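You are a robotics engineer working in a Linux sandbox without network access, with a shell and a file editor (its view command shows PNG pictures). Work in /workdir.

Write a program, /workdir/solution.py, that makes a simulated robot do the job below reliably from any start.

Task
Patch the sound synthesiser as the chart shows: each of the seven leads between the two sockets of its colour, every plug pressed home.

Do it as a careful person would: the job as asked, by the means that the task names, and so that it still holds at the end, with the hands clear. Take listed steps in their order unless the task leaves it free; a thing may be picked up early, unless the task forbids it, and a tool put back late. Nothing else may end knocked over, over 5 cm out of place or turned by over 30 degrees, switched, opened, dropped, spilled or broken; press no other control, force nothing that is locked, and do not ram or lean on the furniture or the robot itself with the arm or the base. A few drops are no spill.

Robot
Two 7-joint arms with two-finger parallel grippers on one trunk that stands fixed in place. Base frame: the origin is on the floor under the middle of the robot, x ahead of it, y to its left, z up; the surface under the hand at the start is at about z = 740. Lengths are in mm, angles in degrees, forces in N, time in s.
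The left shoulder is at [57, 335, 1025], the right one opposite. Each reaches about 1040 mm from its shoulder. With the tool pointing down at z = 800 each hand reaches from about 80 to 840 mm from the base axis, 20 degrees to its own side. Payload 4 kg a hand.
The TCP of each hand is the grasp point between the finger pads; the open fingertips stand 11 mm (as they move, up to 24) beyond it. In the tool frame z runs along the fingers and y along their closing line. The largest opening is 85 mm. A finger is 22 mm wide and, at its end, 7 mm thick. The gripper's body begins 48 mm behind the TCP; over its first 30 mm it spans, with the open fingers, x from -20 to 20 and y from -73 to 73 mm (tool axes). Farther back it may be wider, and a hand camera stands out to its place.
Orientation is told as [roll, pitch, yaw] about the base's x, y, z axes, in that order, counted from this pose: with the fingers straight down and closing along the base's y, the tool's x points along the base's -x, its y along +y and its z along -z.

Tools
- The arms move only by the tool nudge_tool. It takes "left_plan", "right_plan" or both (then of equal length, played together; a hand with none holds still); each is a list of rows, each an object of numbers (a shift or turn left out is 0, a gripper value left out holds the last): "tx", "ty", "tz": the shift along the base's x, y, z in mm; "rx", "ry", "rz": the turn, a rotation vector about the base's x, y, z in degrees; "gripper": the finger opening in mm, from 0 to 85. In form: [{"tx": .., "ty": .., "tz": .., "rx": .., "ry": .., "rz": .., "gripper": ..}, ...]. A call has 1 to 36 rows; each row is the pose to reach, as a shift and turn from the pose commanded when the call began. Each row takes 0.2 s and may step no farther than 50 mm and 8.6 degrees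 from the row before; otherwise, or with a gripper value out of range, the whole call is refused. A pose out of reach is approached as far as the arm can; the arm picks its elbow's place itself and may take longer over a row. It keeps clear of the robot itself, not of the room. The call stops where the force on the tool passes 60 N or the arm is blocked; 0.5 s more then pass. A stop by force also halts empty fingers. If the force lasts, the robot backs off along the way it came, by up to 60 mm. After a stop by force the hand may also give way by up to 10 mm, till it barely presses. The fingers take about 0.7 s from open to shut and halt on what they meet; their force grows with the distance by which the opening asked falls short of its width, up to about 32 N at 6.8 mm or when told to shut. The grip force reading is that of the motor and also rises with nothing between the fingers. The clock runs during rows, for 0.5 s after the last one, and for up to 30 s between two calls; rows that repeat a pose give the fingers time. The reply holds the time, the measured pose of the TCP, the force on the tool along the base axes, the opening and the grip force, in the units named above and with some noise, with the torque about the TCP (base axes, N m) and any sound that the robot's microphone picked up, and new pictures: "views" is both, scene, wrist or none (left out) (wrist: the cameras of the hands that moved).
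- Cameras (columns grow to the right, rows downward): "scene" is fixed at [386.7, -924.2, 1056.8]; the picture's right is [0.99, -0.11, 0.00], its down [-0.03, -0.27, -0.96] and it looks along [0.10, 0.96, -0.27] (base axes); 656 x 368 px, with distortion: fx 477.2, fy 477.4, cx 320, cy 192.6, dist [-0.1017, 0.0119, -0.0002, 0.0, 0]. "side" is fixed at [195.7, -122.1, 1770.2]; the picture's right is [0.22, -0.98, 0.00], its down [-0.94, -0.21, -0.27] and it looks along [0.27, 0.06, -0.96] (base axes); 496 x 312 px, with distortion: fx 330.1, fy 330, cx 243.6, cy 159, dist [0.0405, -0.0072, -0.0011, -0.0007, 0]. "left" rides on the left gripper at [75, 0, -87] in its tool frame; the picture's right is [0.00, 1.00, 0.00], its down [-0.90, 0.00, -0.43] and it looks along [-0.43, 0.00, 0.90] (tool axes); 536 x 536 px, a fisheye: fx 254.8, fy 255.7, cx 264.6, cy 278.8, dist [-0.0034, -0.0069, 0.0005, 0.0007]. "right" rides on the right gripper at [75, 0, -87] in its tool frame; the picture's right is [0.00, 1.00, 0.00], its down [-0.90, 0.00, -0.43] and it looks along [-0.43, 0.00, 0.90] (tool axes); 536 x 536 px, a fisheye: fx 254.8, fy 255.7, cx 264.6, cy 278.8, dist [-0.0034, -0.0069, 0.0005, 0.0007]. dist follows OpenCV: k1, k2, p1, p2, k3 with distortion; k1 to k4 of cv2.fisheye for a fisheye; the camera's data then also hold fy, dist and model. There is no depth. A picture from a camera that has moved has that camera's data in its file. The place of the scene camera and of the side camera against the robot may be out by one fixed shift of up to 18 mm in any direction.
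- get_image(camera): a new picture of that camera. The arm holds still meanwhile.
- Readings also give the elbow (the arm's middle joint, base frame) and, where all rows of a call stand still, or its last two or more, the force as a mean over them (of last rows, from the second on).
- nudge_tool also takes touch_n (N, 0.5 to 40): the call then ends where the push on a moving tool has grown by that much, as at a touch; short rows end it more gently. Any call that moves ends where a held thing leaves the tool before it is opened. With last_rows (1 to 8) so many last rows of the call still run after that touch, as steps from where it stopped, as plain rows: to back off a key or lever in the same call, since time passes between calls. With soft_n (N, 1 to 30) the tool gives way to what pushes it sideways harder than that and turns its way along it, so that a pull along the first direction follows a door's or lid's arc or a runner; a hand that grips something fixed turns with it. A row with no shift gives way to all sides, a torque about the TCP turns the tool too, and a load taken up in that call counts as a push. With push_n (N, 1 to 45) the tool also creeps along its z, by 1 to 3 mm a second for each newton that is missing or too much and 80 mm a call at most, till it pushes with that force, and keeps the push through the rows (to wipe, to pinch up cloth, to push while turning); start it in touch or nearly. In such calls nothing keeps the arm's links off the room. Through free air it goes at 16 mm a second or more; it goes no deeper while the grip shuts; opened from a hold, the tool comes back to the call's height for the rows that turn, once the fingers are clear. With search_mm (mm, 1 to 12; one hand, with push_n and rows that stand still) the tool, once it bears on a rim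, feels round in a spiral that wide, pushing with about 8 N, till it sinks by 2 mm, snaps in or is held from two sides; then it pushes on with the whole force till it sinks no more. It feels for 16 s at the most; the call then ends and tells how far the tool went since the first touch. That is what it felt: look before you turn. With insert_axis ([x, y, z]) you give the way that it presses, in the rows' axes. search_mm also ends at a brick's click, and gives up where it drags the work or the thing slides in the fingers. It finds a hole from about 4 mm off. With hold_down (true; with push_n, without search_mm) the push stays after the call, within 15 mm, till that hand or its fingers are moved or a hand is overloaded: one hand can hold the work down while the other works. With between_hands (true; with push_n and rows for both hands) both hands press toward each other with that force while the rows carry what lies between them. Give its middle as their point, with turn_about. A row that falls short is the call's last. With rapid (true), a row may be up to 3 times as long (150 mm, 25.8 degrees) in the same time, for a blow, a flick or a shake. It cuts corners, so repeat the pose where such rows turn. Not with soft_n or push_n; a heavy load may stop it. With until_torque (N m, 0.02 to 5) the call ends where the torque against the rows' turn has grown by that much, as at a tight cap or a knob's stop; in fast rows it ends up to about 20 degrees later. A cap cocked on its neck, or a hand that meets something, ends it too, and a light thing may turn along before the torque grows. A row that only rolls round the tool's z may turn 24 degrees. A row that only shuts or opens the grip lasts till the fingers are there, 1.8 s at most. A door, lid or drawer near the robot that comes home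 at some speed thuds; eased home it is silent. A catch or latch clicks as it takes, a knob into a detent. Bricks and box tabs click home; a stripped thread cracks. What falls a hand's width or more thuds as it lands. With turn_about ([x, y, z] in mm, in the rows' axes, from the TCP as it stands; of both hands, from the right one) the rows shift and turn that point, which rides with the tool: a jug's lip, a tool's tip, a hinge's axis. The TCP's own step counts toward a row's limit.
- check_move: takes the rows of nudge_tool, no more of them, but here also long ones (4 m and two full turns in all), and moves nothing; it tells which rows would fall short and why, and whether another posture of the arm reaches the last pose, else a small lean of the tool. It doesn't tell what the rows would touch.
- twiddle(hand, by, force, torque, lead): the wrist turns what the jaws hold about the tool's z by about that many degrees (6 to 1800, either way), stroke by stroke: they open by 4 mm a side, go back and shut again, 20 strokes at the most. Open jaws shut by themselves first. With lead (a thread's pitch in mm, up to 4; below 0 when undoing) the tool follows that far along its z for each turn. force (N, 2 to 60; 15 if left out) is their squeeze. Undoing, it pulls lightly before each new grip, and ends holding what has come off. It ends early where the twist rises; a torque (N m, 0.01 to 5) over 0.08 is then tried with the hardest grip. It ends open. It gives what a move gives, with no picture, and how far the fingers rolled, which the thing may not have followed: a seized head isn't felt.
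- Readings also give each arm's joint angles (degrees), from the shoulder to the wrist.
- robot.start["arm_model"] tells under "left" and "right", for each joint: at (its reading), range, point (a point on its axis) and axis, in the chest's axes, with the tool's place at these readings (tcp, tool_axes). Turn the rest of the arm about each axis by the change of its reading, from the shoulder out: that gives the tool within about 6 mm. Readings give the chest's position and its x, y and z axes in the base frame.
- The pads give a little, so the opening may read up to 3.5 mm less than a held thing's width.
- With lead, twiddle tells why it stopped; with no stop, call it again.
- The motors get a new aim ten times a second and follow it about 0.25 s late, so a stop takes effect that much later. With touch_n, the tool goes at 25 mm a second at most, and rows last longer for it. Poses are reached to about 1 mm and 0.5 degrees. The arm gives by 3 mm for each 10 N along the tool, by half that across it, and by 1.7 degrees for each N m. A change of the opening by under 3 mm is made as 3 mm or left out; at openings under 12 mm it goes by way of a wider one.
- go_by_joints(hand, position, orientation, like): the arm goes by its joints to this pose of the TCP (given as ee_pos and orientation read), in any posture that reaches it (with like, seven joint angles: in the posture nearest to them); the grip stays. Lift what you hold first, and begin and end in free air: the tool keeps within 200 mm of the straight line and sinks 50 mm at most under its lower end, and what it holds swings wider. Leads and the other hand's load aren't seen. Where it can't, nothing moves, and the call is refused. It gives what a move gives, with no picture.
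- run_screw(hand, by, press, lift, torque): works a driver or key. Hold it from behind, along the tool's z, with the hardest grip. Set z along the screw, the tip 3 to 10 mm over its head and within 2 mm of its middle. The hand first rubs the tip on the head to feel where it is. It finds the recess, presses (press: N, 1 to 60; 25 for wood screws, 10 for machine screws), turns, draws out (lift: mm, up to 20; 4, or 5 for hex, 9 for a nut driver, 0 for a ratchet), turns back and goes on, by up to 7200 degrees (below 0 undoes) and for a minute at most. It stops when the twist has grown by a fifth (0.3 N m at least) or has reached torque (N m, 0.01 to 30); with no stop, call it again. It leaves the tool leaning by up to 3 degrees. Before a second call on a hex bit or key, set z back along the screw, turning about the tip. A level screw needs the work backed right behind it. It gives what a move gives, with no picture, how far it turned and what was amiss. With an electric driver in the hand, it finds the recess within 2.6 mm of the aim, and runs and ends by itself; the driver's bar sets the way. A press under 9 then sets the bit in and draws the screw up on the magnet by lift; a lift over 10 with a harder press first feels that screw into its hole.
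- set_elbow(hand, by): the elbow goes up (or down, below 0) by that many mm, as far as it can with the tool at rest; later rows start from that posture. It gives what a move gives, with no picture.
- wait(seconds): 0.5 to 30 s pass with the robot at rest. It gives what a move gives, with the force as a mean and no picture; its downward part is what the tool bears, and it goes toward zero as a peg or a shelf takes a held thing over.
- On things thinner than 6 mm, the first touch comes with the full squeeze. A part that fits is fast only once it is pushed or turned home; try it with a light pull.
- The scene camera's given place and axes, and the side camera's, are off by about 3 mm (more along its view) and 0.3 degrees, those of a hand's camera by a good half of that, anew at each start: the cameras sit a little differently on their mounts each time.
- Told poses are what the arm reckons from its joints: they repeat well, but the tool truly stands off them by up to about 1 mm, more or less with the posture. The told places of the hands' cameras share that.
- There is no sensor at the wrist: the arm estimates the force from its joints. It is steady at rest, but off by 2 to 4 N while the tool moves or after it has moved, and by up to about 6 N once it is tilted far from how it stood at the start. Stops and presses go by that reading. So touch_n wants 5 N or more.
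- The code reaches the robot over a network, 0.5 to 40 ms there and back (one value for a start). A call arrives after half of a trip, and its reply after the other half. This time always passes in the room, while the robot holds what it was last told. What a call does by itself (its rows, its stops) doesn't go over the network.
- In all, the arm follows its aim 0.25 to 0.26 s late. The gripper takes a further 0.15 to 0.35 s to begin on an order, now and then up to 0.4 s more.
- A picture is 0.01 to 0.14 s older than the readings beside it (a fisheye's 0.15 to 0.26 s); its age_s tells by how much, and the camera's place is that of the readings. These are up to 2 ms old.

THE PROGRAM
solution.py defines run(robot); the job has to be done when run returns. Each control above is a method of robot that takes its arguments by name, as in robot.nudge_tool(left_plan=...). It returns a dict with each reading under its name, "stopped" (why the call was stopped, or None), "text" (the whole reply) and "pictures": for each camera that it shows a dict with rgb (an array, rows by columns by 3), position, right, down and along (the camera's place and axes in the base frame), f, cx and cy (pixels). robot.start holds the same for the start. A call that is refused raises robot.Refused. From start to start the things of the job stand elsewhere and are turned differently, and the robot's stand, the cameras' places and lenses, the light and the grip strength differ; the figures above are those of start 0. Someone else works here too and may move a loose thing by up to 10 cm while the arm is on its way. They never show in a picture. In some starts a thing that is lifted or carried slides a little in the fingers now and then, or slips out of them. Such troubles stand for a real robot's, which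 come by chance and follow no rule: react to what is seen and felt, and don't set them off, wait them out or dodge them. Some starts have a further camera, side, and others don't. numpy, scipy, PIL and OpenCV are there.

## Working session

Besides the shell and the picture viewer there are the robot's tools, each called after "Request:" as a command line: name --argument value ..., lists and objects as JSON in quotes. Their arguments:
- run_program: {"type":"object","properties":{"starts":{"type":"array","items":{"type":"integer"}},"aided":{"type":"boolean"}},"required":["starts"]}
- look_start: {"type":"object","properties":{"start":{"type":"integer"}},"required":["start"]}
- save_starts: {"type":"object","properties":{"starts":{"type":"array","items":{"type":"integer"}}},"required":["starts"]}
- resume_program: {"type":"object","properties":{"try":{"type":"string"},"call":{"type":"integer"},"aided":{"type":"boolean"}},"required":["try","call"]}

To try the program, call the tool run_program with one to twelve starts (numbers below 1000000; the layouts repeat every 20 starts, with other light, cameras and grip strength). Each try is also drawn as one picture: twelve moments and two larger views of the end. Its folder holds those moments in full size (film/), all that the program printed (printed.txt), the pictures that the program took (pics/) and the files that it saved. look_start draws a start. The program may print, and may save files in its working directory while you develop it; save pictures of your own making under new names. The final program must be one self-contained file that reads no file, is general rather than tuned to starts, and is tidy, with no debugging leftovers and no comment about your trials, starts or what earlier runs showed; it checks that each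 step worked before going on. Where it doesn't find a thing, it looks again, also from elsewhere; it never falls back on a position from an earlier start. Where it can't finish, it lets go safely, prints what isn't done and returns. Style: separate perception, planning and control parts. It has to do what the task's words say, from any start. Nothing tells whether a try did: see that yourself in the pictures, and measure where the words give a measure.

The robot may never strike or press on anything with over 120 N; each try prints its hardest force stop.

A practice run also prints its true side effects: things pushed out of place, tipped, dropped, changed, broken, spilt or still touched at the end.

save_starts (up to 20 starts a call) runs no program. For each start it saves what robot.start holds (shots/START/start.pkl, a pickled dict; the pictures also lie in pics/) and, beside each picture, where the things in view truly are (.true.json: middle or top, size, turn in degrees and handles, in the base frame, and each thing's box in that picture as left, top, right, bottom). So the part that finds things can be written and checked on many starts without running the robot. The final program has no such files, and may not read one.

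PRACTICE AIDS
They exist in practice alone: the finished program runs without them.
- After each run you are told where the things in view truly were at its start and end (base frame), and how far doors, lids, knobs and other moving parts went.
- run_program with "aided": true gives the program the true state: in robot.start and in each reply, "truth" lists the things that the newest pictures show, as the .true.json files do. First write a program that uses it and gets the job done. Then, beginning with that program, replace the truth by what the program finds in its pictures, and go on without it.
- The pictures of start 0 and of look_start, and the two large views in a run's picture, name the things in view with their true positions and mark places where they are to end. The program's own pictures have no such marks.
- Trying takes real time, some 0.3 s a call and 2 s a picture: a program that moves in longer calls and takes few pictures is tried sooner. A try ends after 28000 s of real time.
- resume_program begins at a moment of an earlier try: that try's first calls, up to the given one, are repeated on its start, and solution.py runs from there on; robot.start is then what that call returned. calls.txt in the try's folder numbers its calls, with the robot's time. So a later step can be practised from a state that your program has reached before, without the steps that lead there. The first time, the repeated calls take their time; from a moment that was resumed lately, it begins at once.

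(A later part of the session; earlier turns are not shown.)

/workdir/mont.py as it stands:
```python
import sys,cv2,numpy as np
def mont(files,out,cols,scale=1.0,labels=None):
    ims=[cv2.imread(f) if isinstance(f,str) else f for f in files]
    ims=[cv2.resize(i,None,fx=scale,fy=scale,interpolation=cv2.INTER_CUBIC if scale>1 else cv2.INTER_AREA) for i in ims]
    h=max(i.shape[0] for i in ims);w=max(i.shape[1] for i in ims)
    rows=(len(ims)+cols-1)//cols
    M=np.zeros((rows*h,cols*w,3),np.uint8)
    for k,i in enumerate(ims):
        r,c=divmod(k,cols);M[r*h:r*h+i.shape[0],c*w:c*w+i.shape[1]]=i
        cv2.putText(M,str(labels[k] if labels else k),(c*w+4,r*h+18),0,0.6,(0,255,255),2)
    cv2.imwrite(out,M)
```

View /workdir/v/a.png

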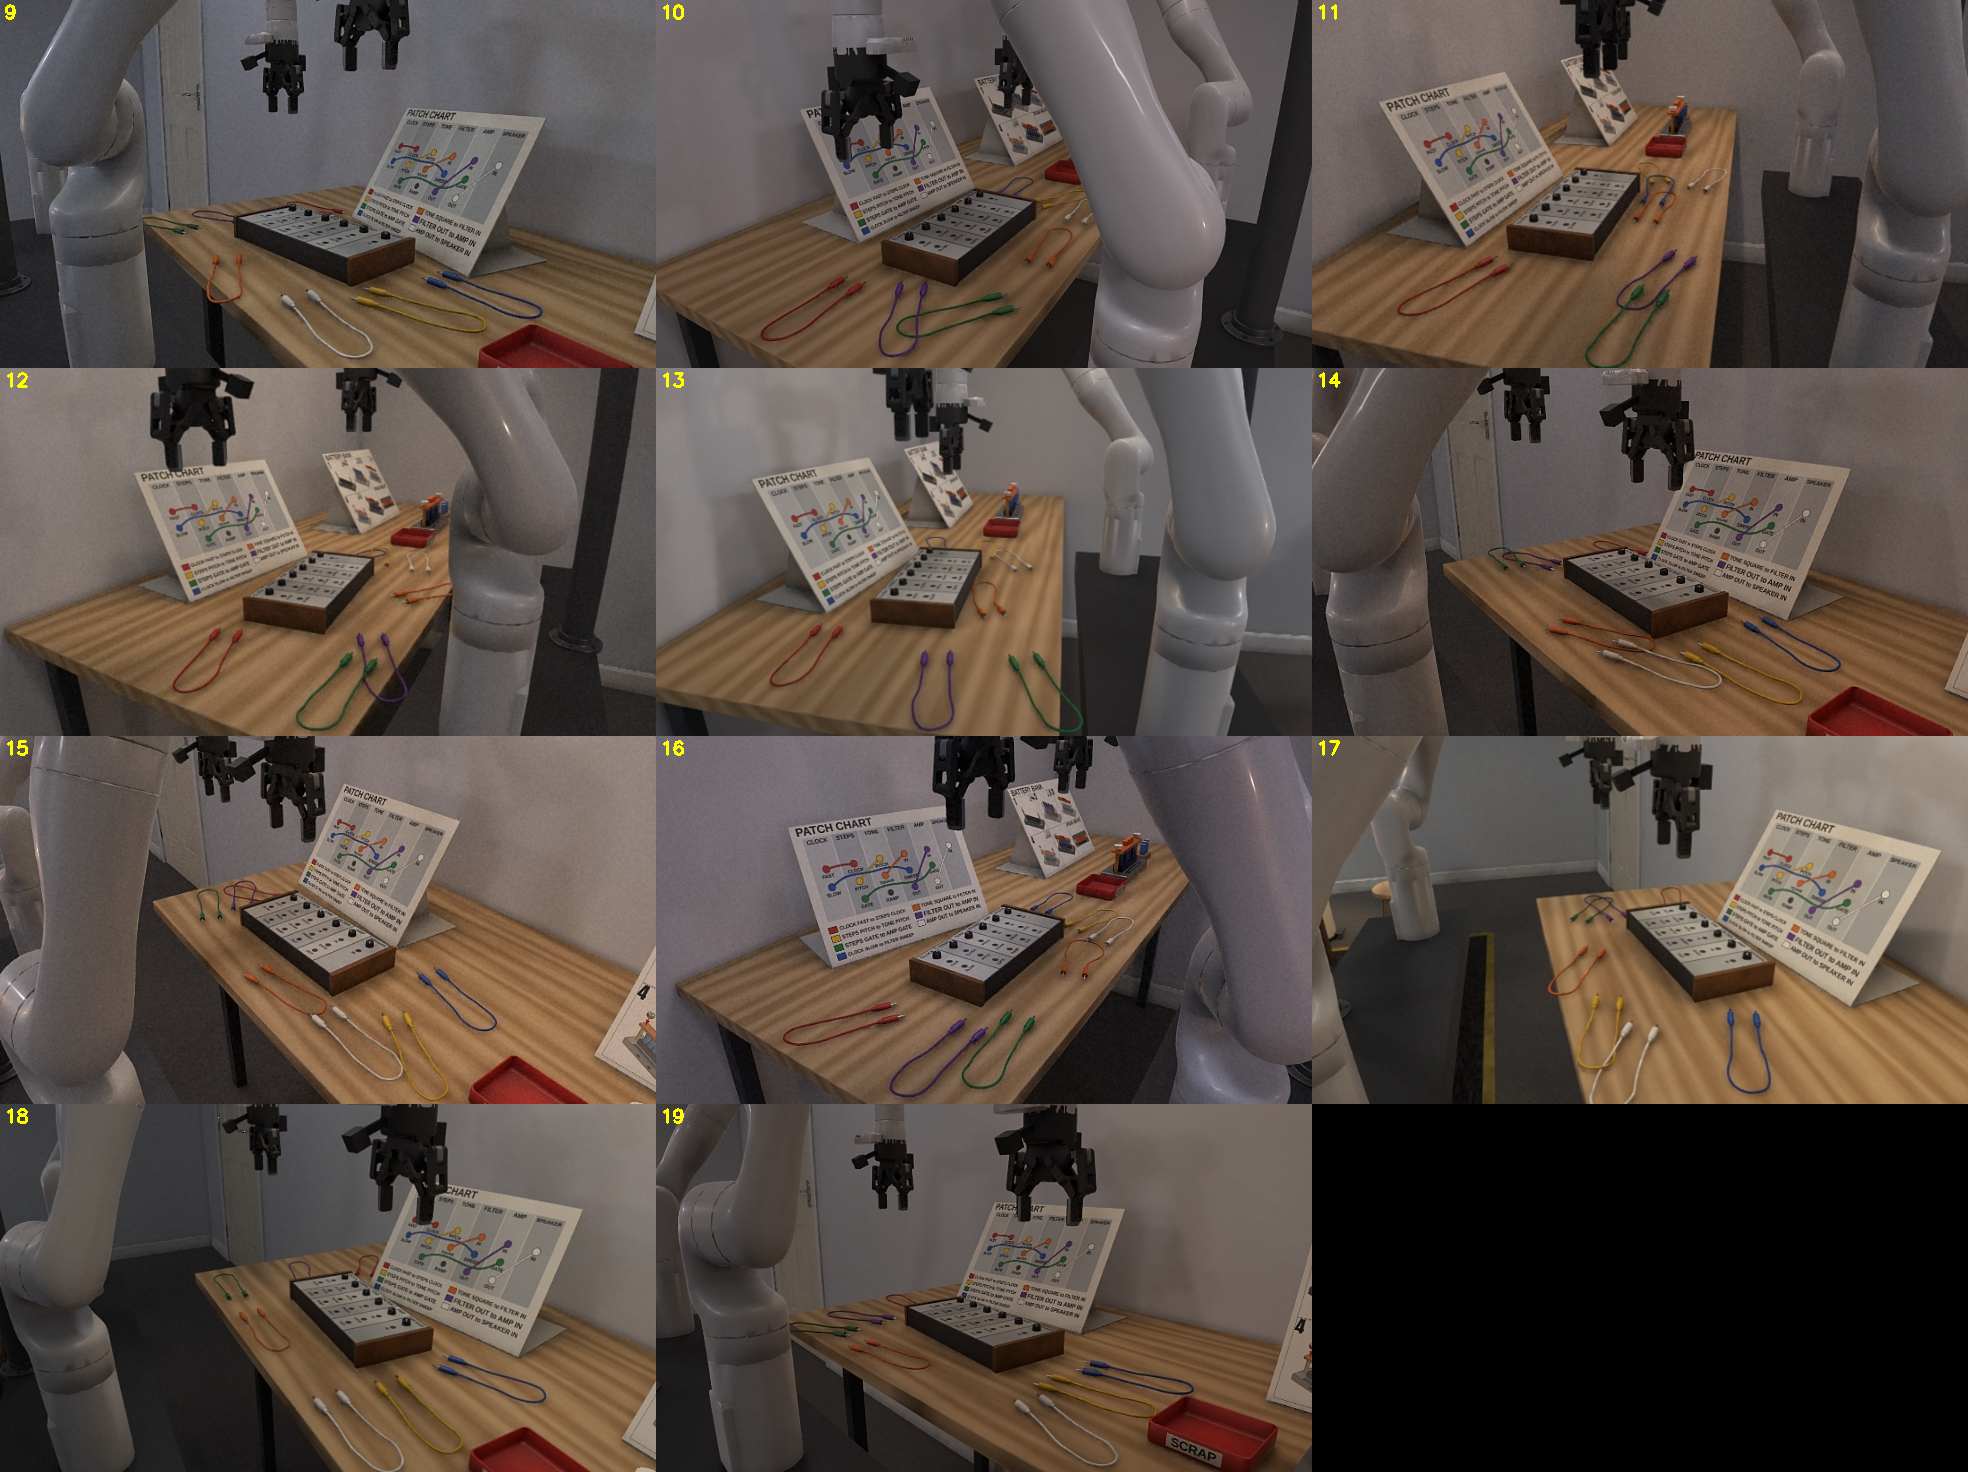

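View /workdir/v/b.png

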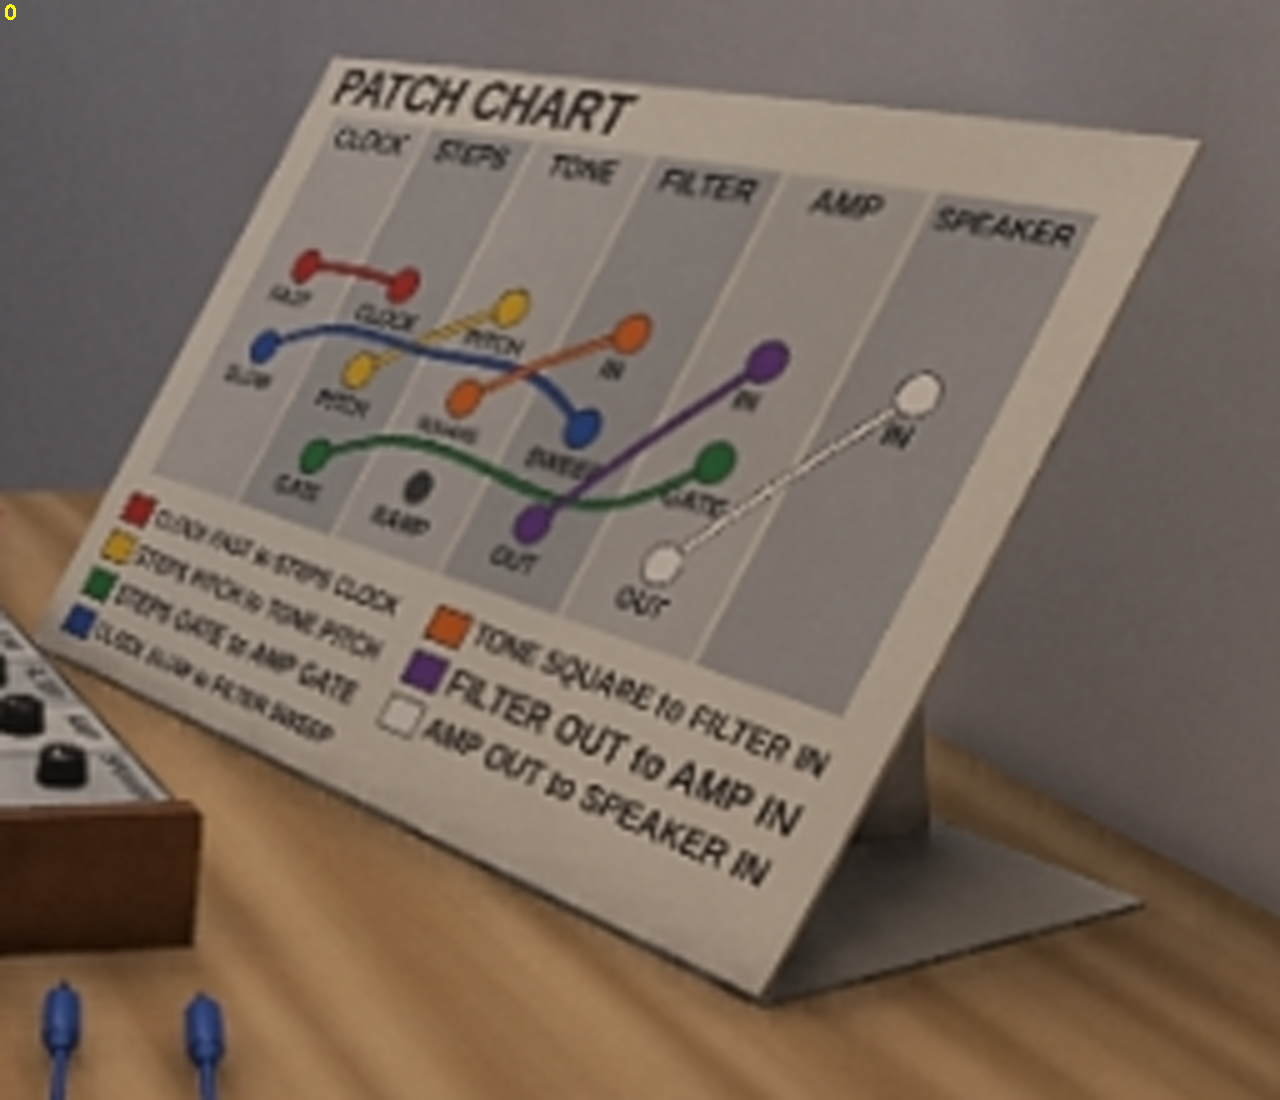

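```bash
mkdir -p /workdir/dev; cd /workdir; cat > dev/base.py <<'E'
import numpy as np, cv2, pickle, time, math
from scipy.spatial.transform import Rotation as Rot
R0=np.diag([-1.,1.,-1.])
def rot(axis,deg):
    a=np.asarray(axis,float); return Rot.from_rotvec(a/np.linalg.norm(a)*np.radians(deg)).as_matrix()
def from_rpy(o): return Rot.from_euler('xyz',o,degrees=True).as_matrix()@R0
def to_rpy(R): return Rot.from_matrix(R@R0.T).as_euler('xyz',degrees=True)
X,Y,Z=np.eye(3)
class Bot:
    def __init__(s,robot):
        s.r=robot; s.last=robot.start; s.n=0; s.log=[]
    def pose(s,h): return np.array(s.last[h+'_ee_pos'],float),from_rpy(s.last[h+'_orientation'])
    def rows(s,h,p,R,step=40,turn=7.5,n=None):
        p0,Rc=s.pose(h); d=np.asarray(p,float)-p0; w=Rot.from_matrix(R@Rc.T).as_rotvec(degrees=True)
        n=n or max(1,int(np.ceil(max(np.linalg.norm(d)/step,np.linalg.norm(w)/turn))))
        return [dict(zip(('tx','ty','tz','rx','ry','rz'),map(float,np.r_[d,w]*(i+1)/n))) for i in range(n)]
    def call(s,name,**k):
        t=time.time(); o=getattr(s.r,name)(**k); s.n+=1
        if 'left_ee_pos' in o: s.last=o
        o2={a:b for a,b in o.items()}
        s.log.append((name,k,o2))
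        return o
    def move(s,h,p,R,grip=None,step=40,turn=7.5,show=False,**k):
        rows=s.rows(h,p,R,step,turn)
        if len(rows)>36:
            s.call('nudge_tool',**{h+'_plan':rows[:30]}); return s.move(h,p,R,grip,step,turn,show,**k)
        if grip is not None:
            for r in rows: r['gripper']=grip
        o=s.call('nudge_tool',**{h+'_plan':rows},**k)
        q,Rq=s.pose(h)
        print(s.n,'t',o['time'],h,'pos',q,'err',np.round(q-p,1),round(np.degrees(Rot.from_matrix(Rq@R.T).magnitude()),1),'F',o[h+'_contact_force'],'w',o[h+'_width'],o[h+'_grasp_force'],'J',o[h+'_joint angles'],o['stopped'] or '')
        if show: print(o['text'])
        return o
    def grip(s,h,w):
        o=s.call('nudge_tool',**{h+'_plan':[{'gripper':w}]}); print(s.n,'grip',o['time'],o[h+'_width'],o[h+'_grasp_force'],o[h+'_contact_force'],o['stopped']); return o
    def pic(s,c):
        o=s.call('get_image',camera=c); return o['pictures'][c]
    def save(s): pickle.dump(s.log,open('log.pkl','wb'))
E
cat > dev/e1.py <<'E'
def run(robot):
    b=Bot(robot)
    try:
        b.move('left',[450,330,1000],R0)
        b.move('right',[590,-30,930],R0,show=True)
        o=b.call('get_image',camera='right'); print(o['text'],list(o))
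        b.move('right',[600,-90,860],R0); b.pic('right')
        b.move('right',[610,40,860],R0); b.pic('right')
        b.move('right',[560,-30,860],rot(Y,-30)@R0); b.pic('right')
        b.move('right',[620,-310,800],R0); b.pic('right')
        # look at right gripper with left camera
        b.move('right',[500,-100,950],R0,grip=11)
        b.pic('right')
        b.move('left',[500,80,980],rot(X,-80)@rot(Z,0)@R0); b.pic('left')
        b.move('right',[500,-100,950],rot(Z,60)@R0,grip=11); b.pic('left')
        b.move('right',[500,-100,950],rot(Z,90)@R0,grip=11); b.pic('left')
        b.grip('right',25); b.pic('left')
        print(b.call('check_move',right_plan=[{'tx':100,'rz':170}]))
    finally: b.save()
E
cat dev/base.py dev/e1.py > solution.py
```

```text
(no output)
```

Request:
run_program --starts '[0]' --aided true

```text
start 0: the program ran to its end; ended at 23 s after 22 calls; force stops 0; side effects: none; picture: runs/002_start0/film.png
truly, at the start (base frame, mm): red patch lead middle [713.0, 309.0, 742.0]; red plug middle [663.0, 217.0, 746.0], turned 163.0 degrees; red plug middle [703.0, 205.0, 746.0], turned -17.0 degrees; yellow patch lead middle [485.0, -284.0, 742.0]; yellow plug middle [406.0, -216.0, 746.0], turned -142.0 degrees; yellow plug middle [439.0, -191.0, 746.0], turned -142.0 degrees; green patch lead middle [504.0, 291.0, 742.0]; green plug middle [437.0, 211.0, 746.0], turned -28.0 degrees; green plug middle [474.0, 191.0, 746.0], turned -29.0 degrees; blue patch lead middle [586.0, -404.0, 742.0]; blue plug middle [597.0, -300.0, 746.0], turned -18.0 degrees; blue plug middle [637.0, -313.0, 746.0], turned -18.0 degrees; orange patch lead middle [368.0, -31.0, 742.0]; orange plug middle [386.0, 72.0, 746.0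], turned -22.0 degrees; orange plug middle [425.0, 56.0, 746.0], turned -22.0 degrees; purple patch lead middle [587.0, 324.0, 742.0]
truly, at the end (base frame, mm): red patch lead middle [713.0, 309.0, 742.0]; red plug middle [663.0, 217.0, 746.0], turned 163.0 degrees; red plug middle [703.0, 205.0, 746.0], turned -17.0 degrees; yellow patch lead middle [485.0, -284.0, 742.0]; yellow plug middle [406.0, -216.0, 746.0], turned -142.0 degrees; yellow plug middle [439.0, -191.0, 746.0], turned -142.0 degrees; green patch lead middle [504.0, 291.0, 742.0]; green plug middle [437.0, 211.0, 746.0], turned -28.0 degrees; green plug middle [474.0, 191.0, 746.0], turned -29.0 degrees; blue patch lead middle [586.0, -404.0, 742.0]; blue plug middle [597.0, -300.0, 746.0], turned -18.0 degrees; blue plug middle [637.0, -313.0, 746.0], turned -18.0 degrees; orange patch lead middle [368.0, -31.0, 742.0]; orange plug middle [386.0, 72.0, 746.0], turned -22.0 degrees; orange plug middle [425.0, 56.0, 746.0], turned -22.0 degrees; purple patch lead middle [587.0, 324.0, 742.0]
.0, 309.0, 742.0], 'corners': [[670.0, 239.0, 745.0], [710.0, 227.0, 745.0], [750.0, 363.0, 742.0], [716.0, 371.0, 742.0]], 'top_z': 745.0}, {'name': 'red plug', 'centre': [663.0, 217.0, 746.0], 'size': [11.0, 11.0, 48.0], 'yaw': 163.0, 'tilt': 90, 'foot_top_z': [740.0, 751.0]}, {'name': 'red plug', 'centre': [703.0, 205.0, 746.0], 'size': [11.0, 11.0, 48.0], 'yaw': -17.0, 'tilt': 90, 'foot_top_z': [740.0, 751.0]}, {'name': 'yellow patch lead', 'centre': [485.0, -284.0, 742.0], 'corners': [[420.0, -235.0, 745.0], [513.0, -344.0, 742.0], [538.0, -318.0, 742.0], [453.0, -209.0, 745.0]], 'top_z': 745.0}, {'name': 'yellow plug', 'centre': [406.0, -216.0, 746.0], 'size': [11.0, 11.0, 48.0], 'yaw': -142.0, 'tilt':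 90, 'foot_top_z': [740.0, 751.0]}, {'name': 'yellow plug', 'centre': [439.0, -191.0, 746.0], 'size': [11.0, 11.0, 48.0], 'yaw': -142.0, 'tilt': 90, 'foot_top_z': [740.0, 751.0]}, {'name': 'green patch lead', 'centre': [504.0, 291.0, 742.0], 'corners': [[448.0, 232.0, 745.0], [485.0, 212.0, 745.0], [548.0, 337.0, 742.0], [514.0, 353.0, 742.0]], 'top_z': 745.0}, {'name': 'green plug', 'centre': [437.0, 211.0, 746.0], 'size': [11.0, 11.0, 48.0], 'yaw': -28.0, 'tilt': 90, 'foot_top_z': [740.0, 751.0]}, {'name': 'green plug', 'centre': [474.0, 191.0, 746.0], 'size': [11.0, 11.0, 48.0], 'yaw': -29.0, 'tilt': 90, 'foot_top_z': [740.0, 751.0]}, {'name': 'blue patch lead', 'centre': [586.0, -404.0, 742.0], 'corners': [[549.0, -453.0, 742.0], [587.0, -465.0, 742.0], [630.0, -335.0, 745.0], [590.0, -322.0, 745.0]], 'top_z': 745.0}, {'name': 'blue plug', 'centre': [597.0, -300.0, 746.0], 'size': [11.0, 11.0, 48.0], 'yaw': -18.0, 'tilt': 90, 'foot_top_z': [740.0, 751.0]}, {'name': 'blue plug', 'centre': [637.0, -313.0, 746.0], 'size': [11.0, 11.0, 48.0], 'yaw': -18.0, 'tilt': 90, 'foot_top_z': [740.0, 751.0]}, {'name': 'orange patch lead', 'centre': [368.0, -31.0, 742.0], 'corners': [[331.0, -85.0, 741.0], [366.0, -94.0, 742.0], [416.0, 35.0, 745.0], [377.0, 51.0, 745.0]], 'top_z': 745.0}, {'name': 'orange plug', 'centre': [386.0, 72.0, 746.0], 'size': [11.0, 11.0, 48.0], 'yaw': -22.0, 'tilt': 90, 'foot_top_z': [740.0, 751.0]}, {'name': 'orange plug', 'centre': [425.0, 56.0, 746.0], 'size': [11.0, 11.0, 48.0], 'yaw': -22.0, 'tilt': 90, 'foot_top_z': [740.0, 751.0]}, {'name': 'purple patch lead', 'centre': [587.0, 324.0, 742.0], 'corners': [[547.0, 253.0, 745.0], [588.0, 243.0, 745.0], [617.0, 383.0, 742.0], [582.0, 387.0, 742.0]], 'top_z': 745.0}], 'pictures': {}}
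```

```bash
cd /workdir; ls -R runs | head -60; cut -c1-600 runs/002_start0/printed.txt; cat runs/002_start0/calls.txt | cut -c1-200 | head -30
```

```text
runs:
002_start0

runs/002_start0:
calls.txt
film
film.png
log.pkl
pics
printed.txt
solution.py

runs/002_start0/film:
00_0s.png
01_0s.png
02_6s.png
03_6s.png
04_11s.png
05_11s.png
06_17s.png
07_17s.png
08_23s.png
09_23s.png
10_23s.png
11_23s.png

runs/002_start0/pics:
000_left.json
000_left.png
000_right.json
000_right.png
000_scene.json
000_scene.png
000_side.json
000_side.png
003_right.json
003_right.png
006_right.json
006_right.png
008_right.json
008_right.png
010_right.json
010_right.png
013_right.json
013_right.png
015_right.json
015_right.png
018_left.json
018_left.png
020_left.json
020_left.png
022_left.json
022_left.png
025_left.json
025_left.png
1 t 1.6 left pos [450.2 330.  999.6] err [ 0.2  0.  -0.4] 0.2 F [0.6, 1.0, -0.7] w 85.1 0.3 J [-49.7, 35.4, -79.9, 97.7, 35.5, 77.8, 143.4] 
2 t 4.1 right pos [590.3 -30.9 930.8] err [ 0.3 -0.9  0.8] 0.1 F [-2.4, -1.1, 0.0] w 85.1 0.0 J [11.4, 53.7, -46.9, 56.5, 36.4, 82.5, 130.8] 
time: 4.1
left_ee_pos: [450.4, 329.5, 999.6]
left_orientation: [0.0, 0.0, 0.1]
left_contact_force: [0.4, 1.4, -0.9]
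left_moment: [-0.22, 0.06, -0.02]
left_width: 85.1
left_grasp_force: 0.0
left_joint angles: [-49.5, 35.3, -79.8, 97.8, 35.6, 77.8, 143.2]
left_elbow: [205.9, 518.0, 1372.0]
right_ee_pos: [590.3, -30.9, 930.8]
right_orientation: [-0.1, 0.0, 0.1]
right_contact_force: [-2.4, -1.1, 0.0]
right_moment: [0.08, -0.52, -0.09]
right_width: 85.1
right_grasp_force: 0.0
right_joint angles: [11.4, 53.7, -46.9, 56.5, 36.4, 82.5, 130.8]
right_elbow: [390.8, -270.9, 1277.9]
right joints allow a turn about the tool's z of: [340.0, -50.0]
chest position: [0.0, 0.0, 1024.8]
chest axes: [[1.0, 0.0, 0.0], [0.0, 1.0, 0.0], [0.0, 0.0, 1.0]]
taken ['stopped', 'text', 'taken', 'truth', 'pictures']
4 t 6.0 right pos [599.6 -88.7 858.5] err [-0.4  1.3 -1.5] 0.1 F [-2.2, -1.2, -0.5] w 85.1 0.1 J [3.6, 55.6, -45.7, 68.0, 38.5, 71.0, 131.9] 
6 t 7.4 right pos [610.3  39.4 859.5] err [ 0.3 -0.6 -0.5] 0.2 F [-1.3, -1.3, -2.1] w 85.1 0.1 J [21.0, 64.1, -42.8, 44.5, 38.2, 81.5, 130.1] 
8 t 9.1 right pos [560.4 -30.  861. ] err [0.4 0.  1. ] 0.3 F [-1.8, 1.0, -1.4] w 85.1 0.0 J [25.4, 38.9, -23.4, 101.8, 67.7, 36.7, 83.9] 
10 t 11.4 right pos [ 619.4 -310.   800.4] err [-0.6  0.   0.4] 0.5 F [-0.6, -0.7, -1.3] w 85.1 0.1 J [-19.5, 56.3, -42.3, 78.7, 39.7, 60.6, 150.4] 
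12 t 14.4 right pos [ 500.7 -100.5  948.9] err [ 0.7 -0.5 -1.1] 0.1 F [-1.9, -2.6, 0.6] w 11.2 0.0 J [-0.2, 38.7, -48.5, 83.4, 29.7, 71.2, 128.4] 
14 t 17.1 left pos [500.4  80.2 980.1] err [0.4 0.2 0.1] 0.4 F [-0.1, 4.4, 0.3] w 85.1 0.1 J [-47.9, 93.7, -93.1, 105.9, 26.1, 34.8, 158.5] 
16 t 19.5 right pos [ 499.8 -100.3  950.6] err [-0.2 -0.3  0.6] 0.3 F [-2.6, -1.0, -2.0] w 11.2 0.1 J [-8.1, 49.0, -71.6, 83.1, 46.6, 80.7, 175.3] 
18 t 21.8 right pos [498.8 -99.4 949.8] err [-1.2  0.6 -0.2] 10.7 F [-1.1, -1.3, -2.5] w 11.2 0.1 J [-4.0, 79.2, -116.6, 83.3, 81.5, 117.5, 175.5] 
20 grip 23.0 25.3 0.0 [-0.7, -2.4, -2.6] None
{'stopped': None, 'text': 'right hand would fall short: row 1 (row 1: joint 6, 7 at its end (1 is at the shoulder); short by 100.0 mm and 170.0 degrees; another posture of the arm reaches the last pose)', 'right hand would fall short': 'row 1 (row 1: joint 6, 7 at its end (1 is at the shoulder); short by 100.0 mm and 170.0 degrees; another posture of the arm reaches the last pose)', 'truth': [{'name': 'red patch lead', 'centre': [713.0, 309.0, 742.0], 'corners': [[670.0, 239.0, 745.0], [710.0, 227.0, 745.0], [750.0, 363.0, 742.0], [716.0, 371.0, 742.0]], 'top_z': 745.0}, {'name': 'red plug', '
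1 1.6 s nudge_tool
2 4.1 s nudge_tool
3 4.1 s get_image
4 6.0 s nudge_tool
5 6.1 s get_image
6 7.4 s nudge_tool
7 7.5 s get_image
8 9.1 s nudge_tool
9 9.1 s get_image
10 11.4 s nudge_tool
11 11.4 s get_image
12 14.4 s nudge_tool
13 14.4 s get_image
14 17.1 s nudge_tool
15 17.2 s get_image
16 19.5 s nudge_tool
17 19.6 s get_image
18 21.8 s nudge_tool
19 21.8 s get_image
20 23.0 s nudge_tool
21 23.0 s get_image
22 23.1 s check_move
```

```bash
cd /workdir; python3 -c "
from mont import *
import glob
f=sorted(glob.glob('runs/002_start0/pics/*.png'))[4:]
mont(f[:6],'v/a.png',3,1.25)
mont(f[6:],'v/b.png',2,1.5)
"
```

```text
(no output)
```

View /workdir/v/a.png

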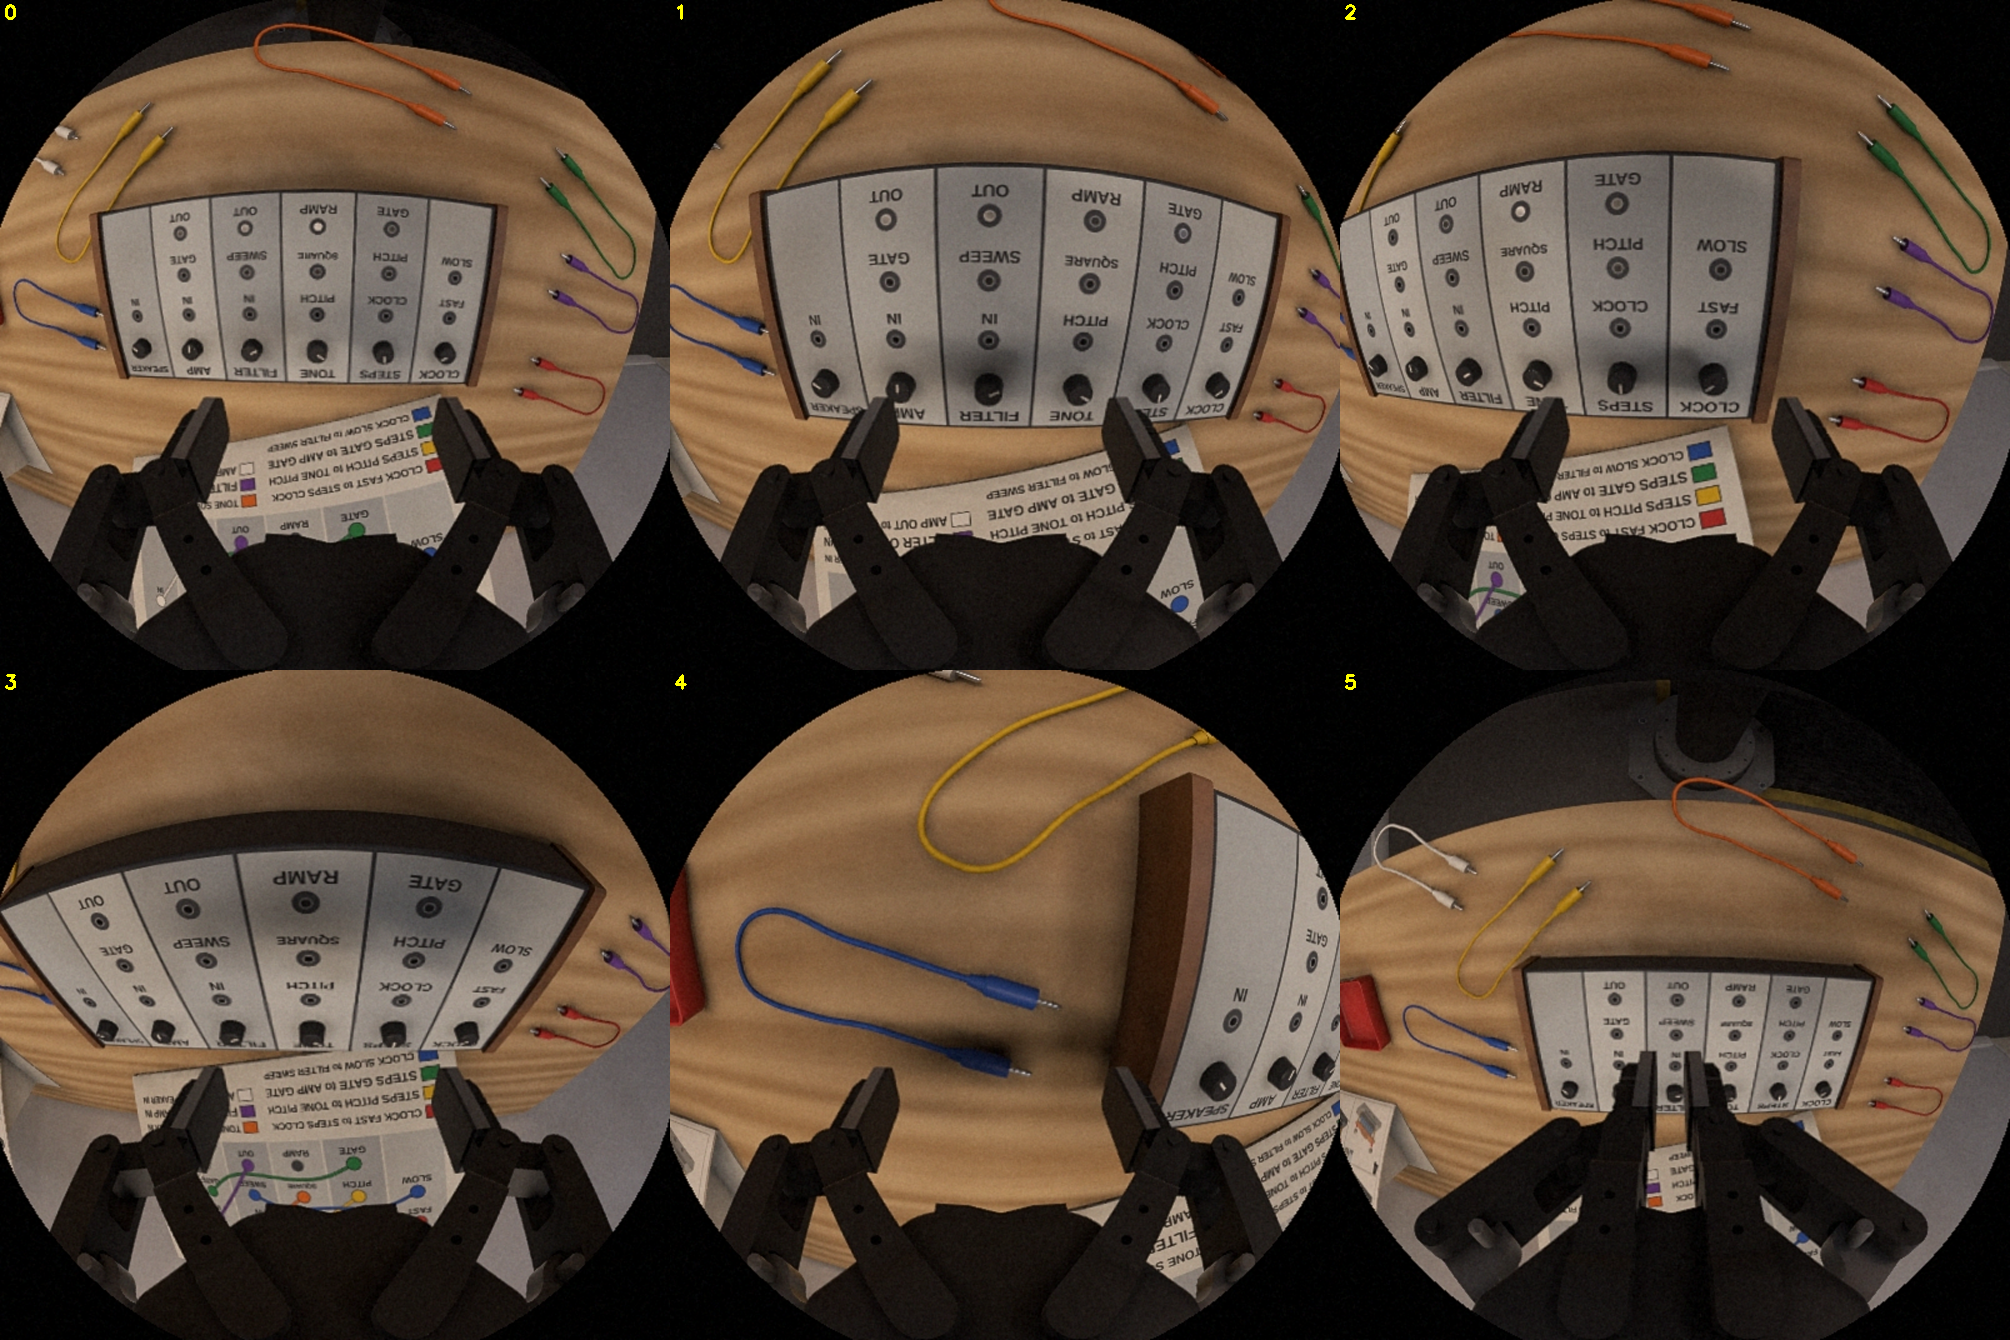

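View /workdir/v/b.png

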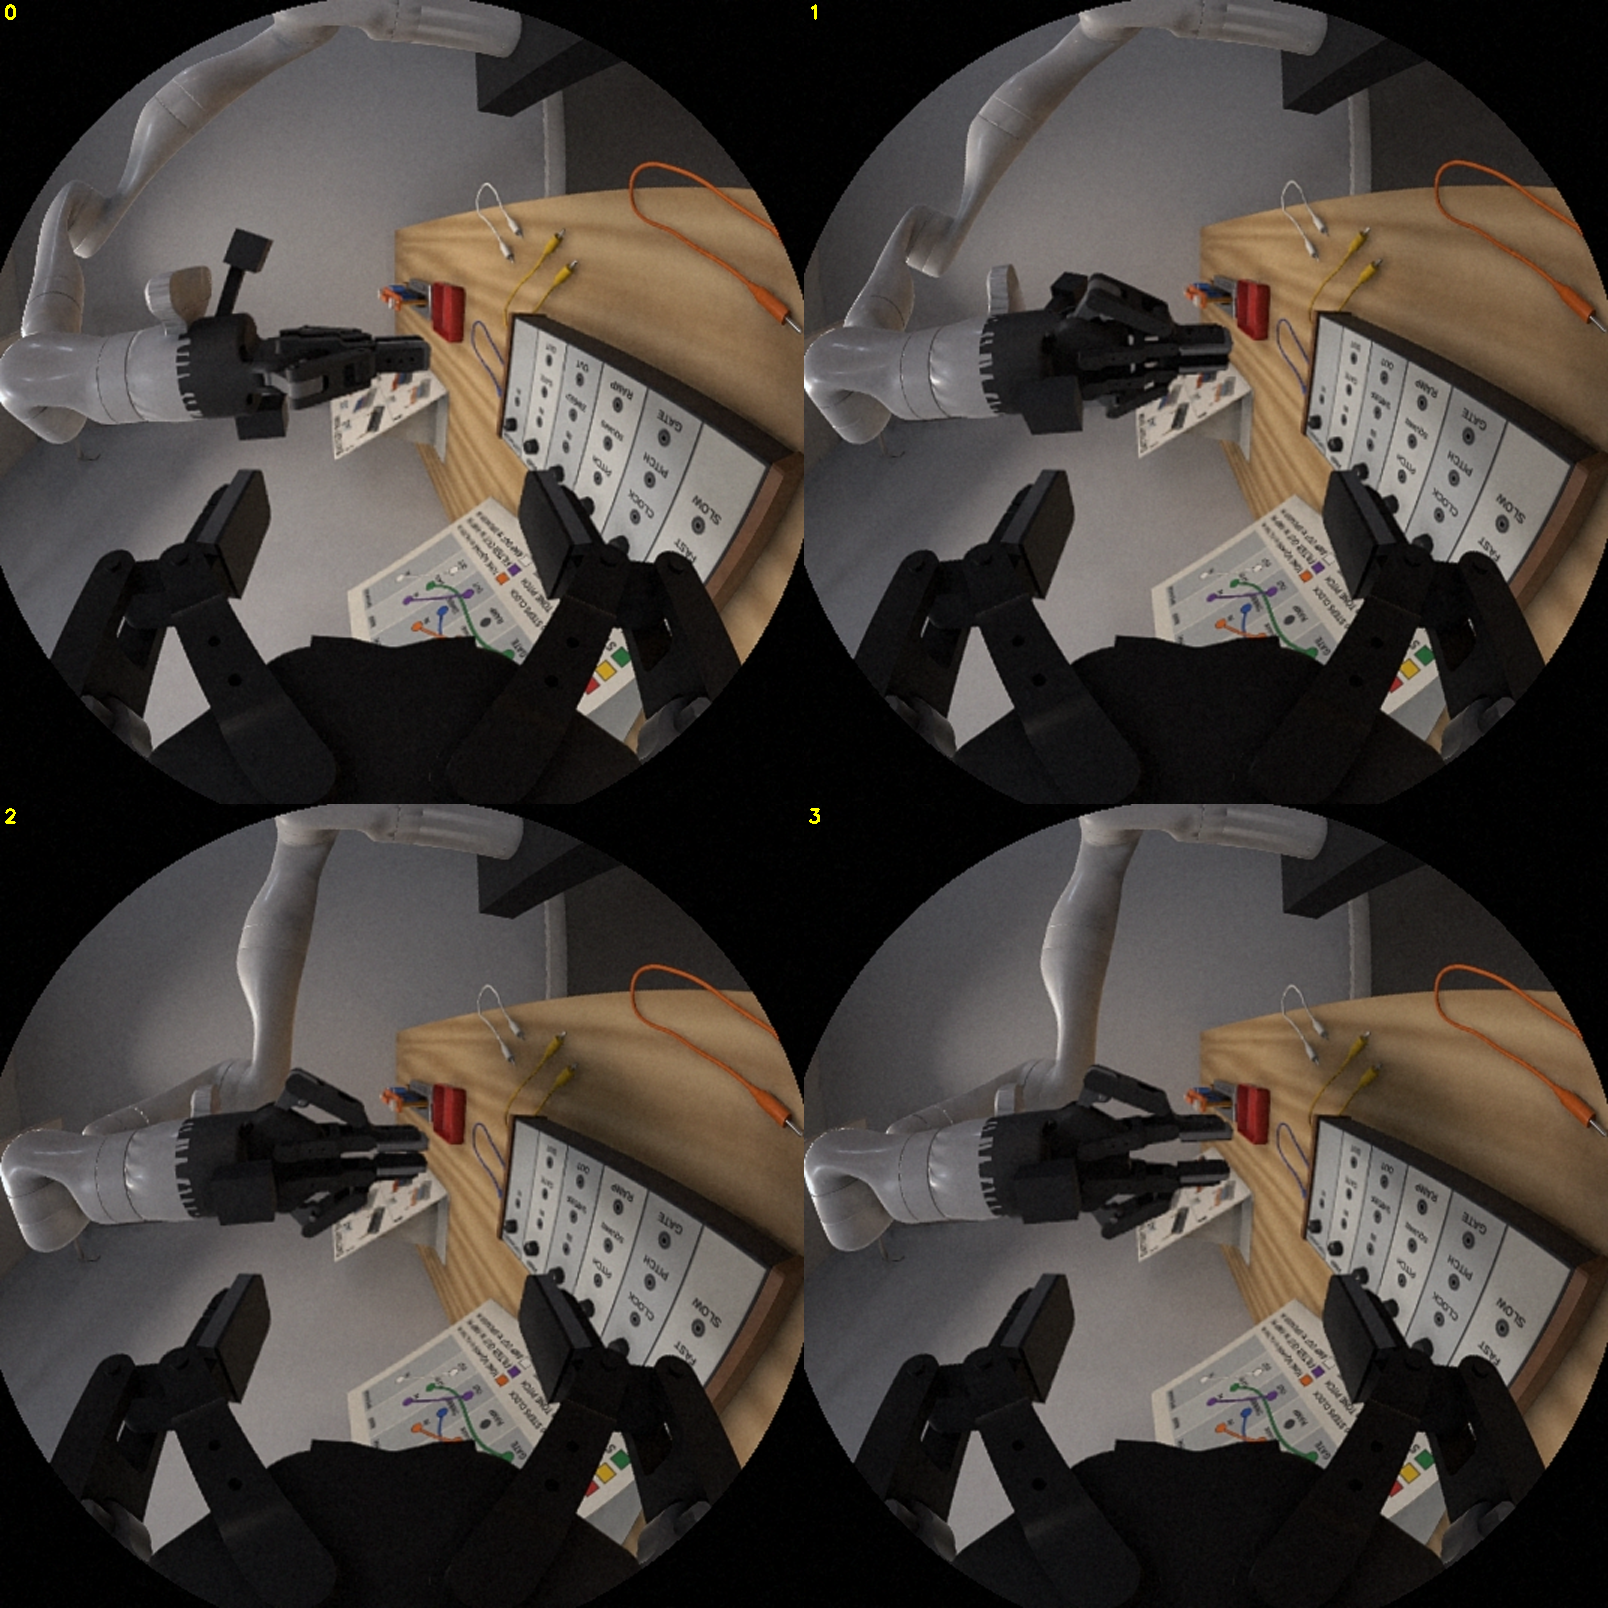

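```bash
cd /workdir; cat > dev/cam.py <<'E'
import numpy as np, cv2, json
class Cam:
    def __init__(s,p):
        s.rgb=p['rgb']; s.pos=np.array(p['position'],float)
        M=np.array([p['right'],p['down'],p['along']],float); u,_,v=np.linalg.svd(M); s.M=u@v
        s.f=np.array([p['f'],p.get('fy',p['f'])]); s.c=np.array([p['cx'],p['cy']])
        s.k=np.array(p.get('dist',[0]*5),float); s.fish=p.get('model')=='fisheye'
    def project(s,P):
        q=(np.asarray(P,float)-s.pos)@s.M.T
        if s.fish:
            r=np.hypot(q[...,0],q[...,1]); t=np.arctan2(r,q[...,2]); t2=t*t; k=s.k
            d=t*(1+t2*(k[0]+t2*(k[1]+t2*(k[2]+t2*k[3]))))
            return q[...,:2]*(d/np.maximum(r,1e-9))[...,None]*s.f+s.c
        x=q[...,:2]/np.maximum(q[...,2:],1e-6); r2=(x**2).sum(-1,keepdims=True); k=s.k
        return x*(1+k[0]*r2+k[1]*r2*r2)*s.f+s.c
    def ray(s,uv):
        x=(np.asarray(uv,float)-s.c)/s.f; d=np.linalg.norm(x,axis=-1); t=d.copy(); k=s.k
        for _ in range(8):
            t2=t*t; t=d/(1+t2*(k[0]+t2*(k[1]+t2*(k[2]+t2*k[3]))))
        q=np.concatenate([x*(np.sin(t)/np.maximum(d,1e-9))[...,None],np.cos(t)[...,None]],-1)
        return q@s.M
    def onz(s,uv,z):
        d=s.ray(uv); return s.pos+d*((z-s.pos[2])/d[...,2])[...,None]
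    def plane(s,o,a,b,w,h,res):
        i,j=np.meshgrid(np.arange(int(w/res)),np.arange(int(h/res)))
        P=np.asarray(o,float)+i[...,None]*res*np.asarray(a,float)+j[...,None]*res*np.asarray(b,float)
        uv=s.project(P).astype(np.float32)
        return cv2.remap(s.rgb,uv[...,0],uv[...,1],cv2.INTER_CUBIC)
def load(f):
    p=json.load(open(f.replace('.png','.json'))); p['rgb']=cv2.imread(f)[...,::-1].copy(); return Cam(p)
def grid(im,res,step,x0=0,y0=0,sx=1,sy=1):
    im=np.ascontiguousarray(im[...,::-1]); o=im.copy()
    for k in range(0,int(im.shape[1]*res)+1,step):
        cv2.line(o,(int(k/res),0),(int(k/res),im.shape[0]),(0,255,0),1); cv2.putText(im,str(x0+sx*k),(int(k/res)+2,12),0,0.4,(0,255,255),1)
    for k in range(0,int(im.shape[0]*res)+1,step):
        cv2.line(o,(0,int(k/res)),(im.shape[1],int(k/res)),(0,255,0),1); cv2.putText(im,str(y0+sy*k),(2,int(k/res)-2),0,0.4,(0,255,255),1)
    return cv2.addWeighted(im,0.8,o,0.2,0)
E
cat > t.py <<'E'
import sys; sys.path.insert(0,'dev')
from cam import *; from mont import mont
d='runs/002_start0/pics/'
cs=[load(d+n+'_right.png') for n in ('003','006','008','010')]
for z in range(772,790,1):
    ims=[cv2.cvtColor(c.plane([600,60,z],[0,-1,0],[-1,0,0],200,90,0.5),cv2.COLOR_RGB2GRAY).astype(np.float32) for c in cs]
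    ims=[i-cv2.GaussianBlur(i,(0,0),5) for i in ims]
    print(z,[round(float(np.corrcoef(ims[1].ravel(),ims[k].ravel())[0,1]),2) for k in (0,2,3)])
c=load(d+'013_right.png')
a=grid(c.plane([660,-260,745.5],[0,-1,0],[-1,0,0],100,80,0.125),0.125,10,-260,660,-1,-1)
c=load(d+'018_left.png'); c.rgb=np.clip((c.rgb/255.)**0.5*255,0,255).astype(np.uint8)
b=grid(c.plane([400,-100,1150],[1,0,0],[0,0,-1],200,240,0.3),0.3,20,100,-200,-1,1)
cv2.imwrite('v/a.png',a); 
c=load(d+'022_left.png'); c.rgb=np.clip((c.rgb/255.)**0.5*255,0,255).astype(np.uint8)
e=grid(c.plane([400,-100,1150],[1,0,0],[0,0,-1],200,240,0.3),0.3,20,100,-200,-1,1)
mont([a,b,e],'v/a.png',3)
E
python3 t.py
```

```text
772 [-0.03, 0.03, 0.06]
773 [-0.05, 0.03, 0.06]
774 [-0.07, 0.03, 0.05]
775 [-0.08, 0.03, 0.04]
776 [-0.08, 0.02, 0.03]
777 [-0.04, 0.0, 0.01]
778 [0.06, -0.01, 0.01]
779 [0.21, -0.04, 0.02]
780 [0.41, -0.13, 0.04]
781 [0.62, -0.21, 0.05]
782 [0.79, -0.09, 0.06]
783 [0.86, 0.26, 0.12]
784 [0.83, 0.49, 0.27]
785 [0.7, 0.29, 0.46]
786 [0.52, -0.07, 0.48]
787 [0.35, -0.2, 0.29]
788 [0.21, -0.14, 0.04]
789 [0.13, -0.06, -0.12]
```

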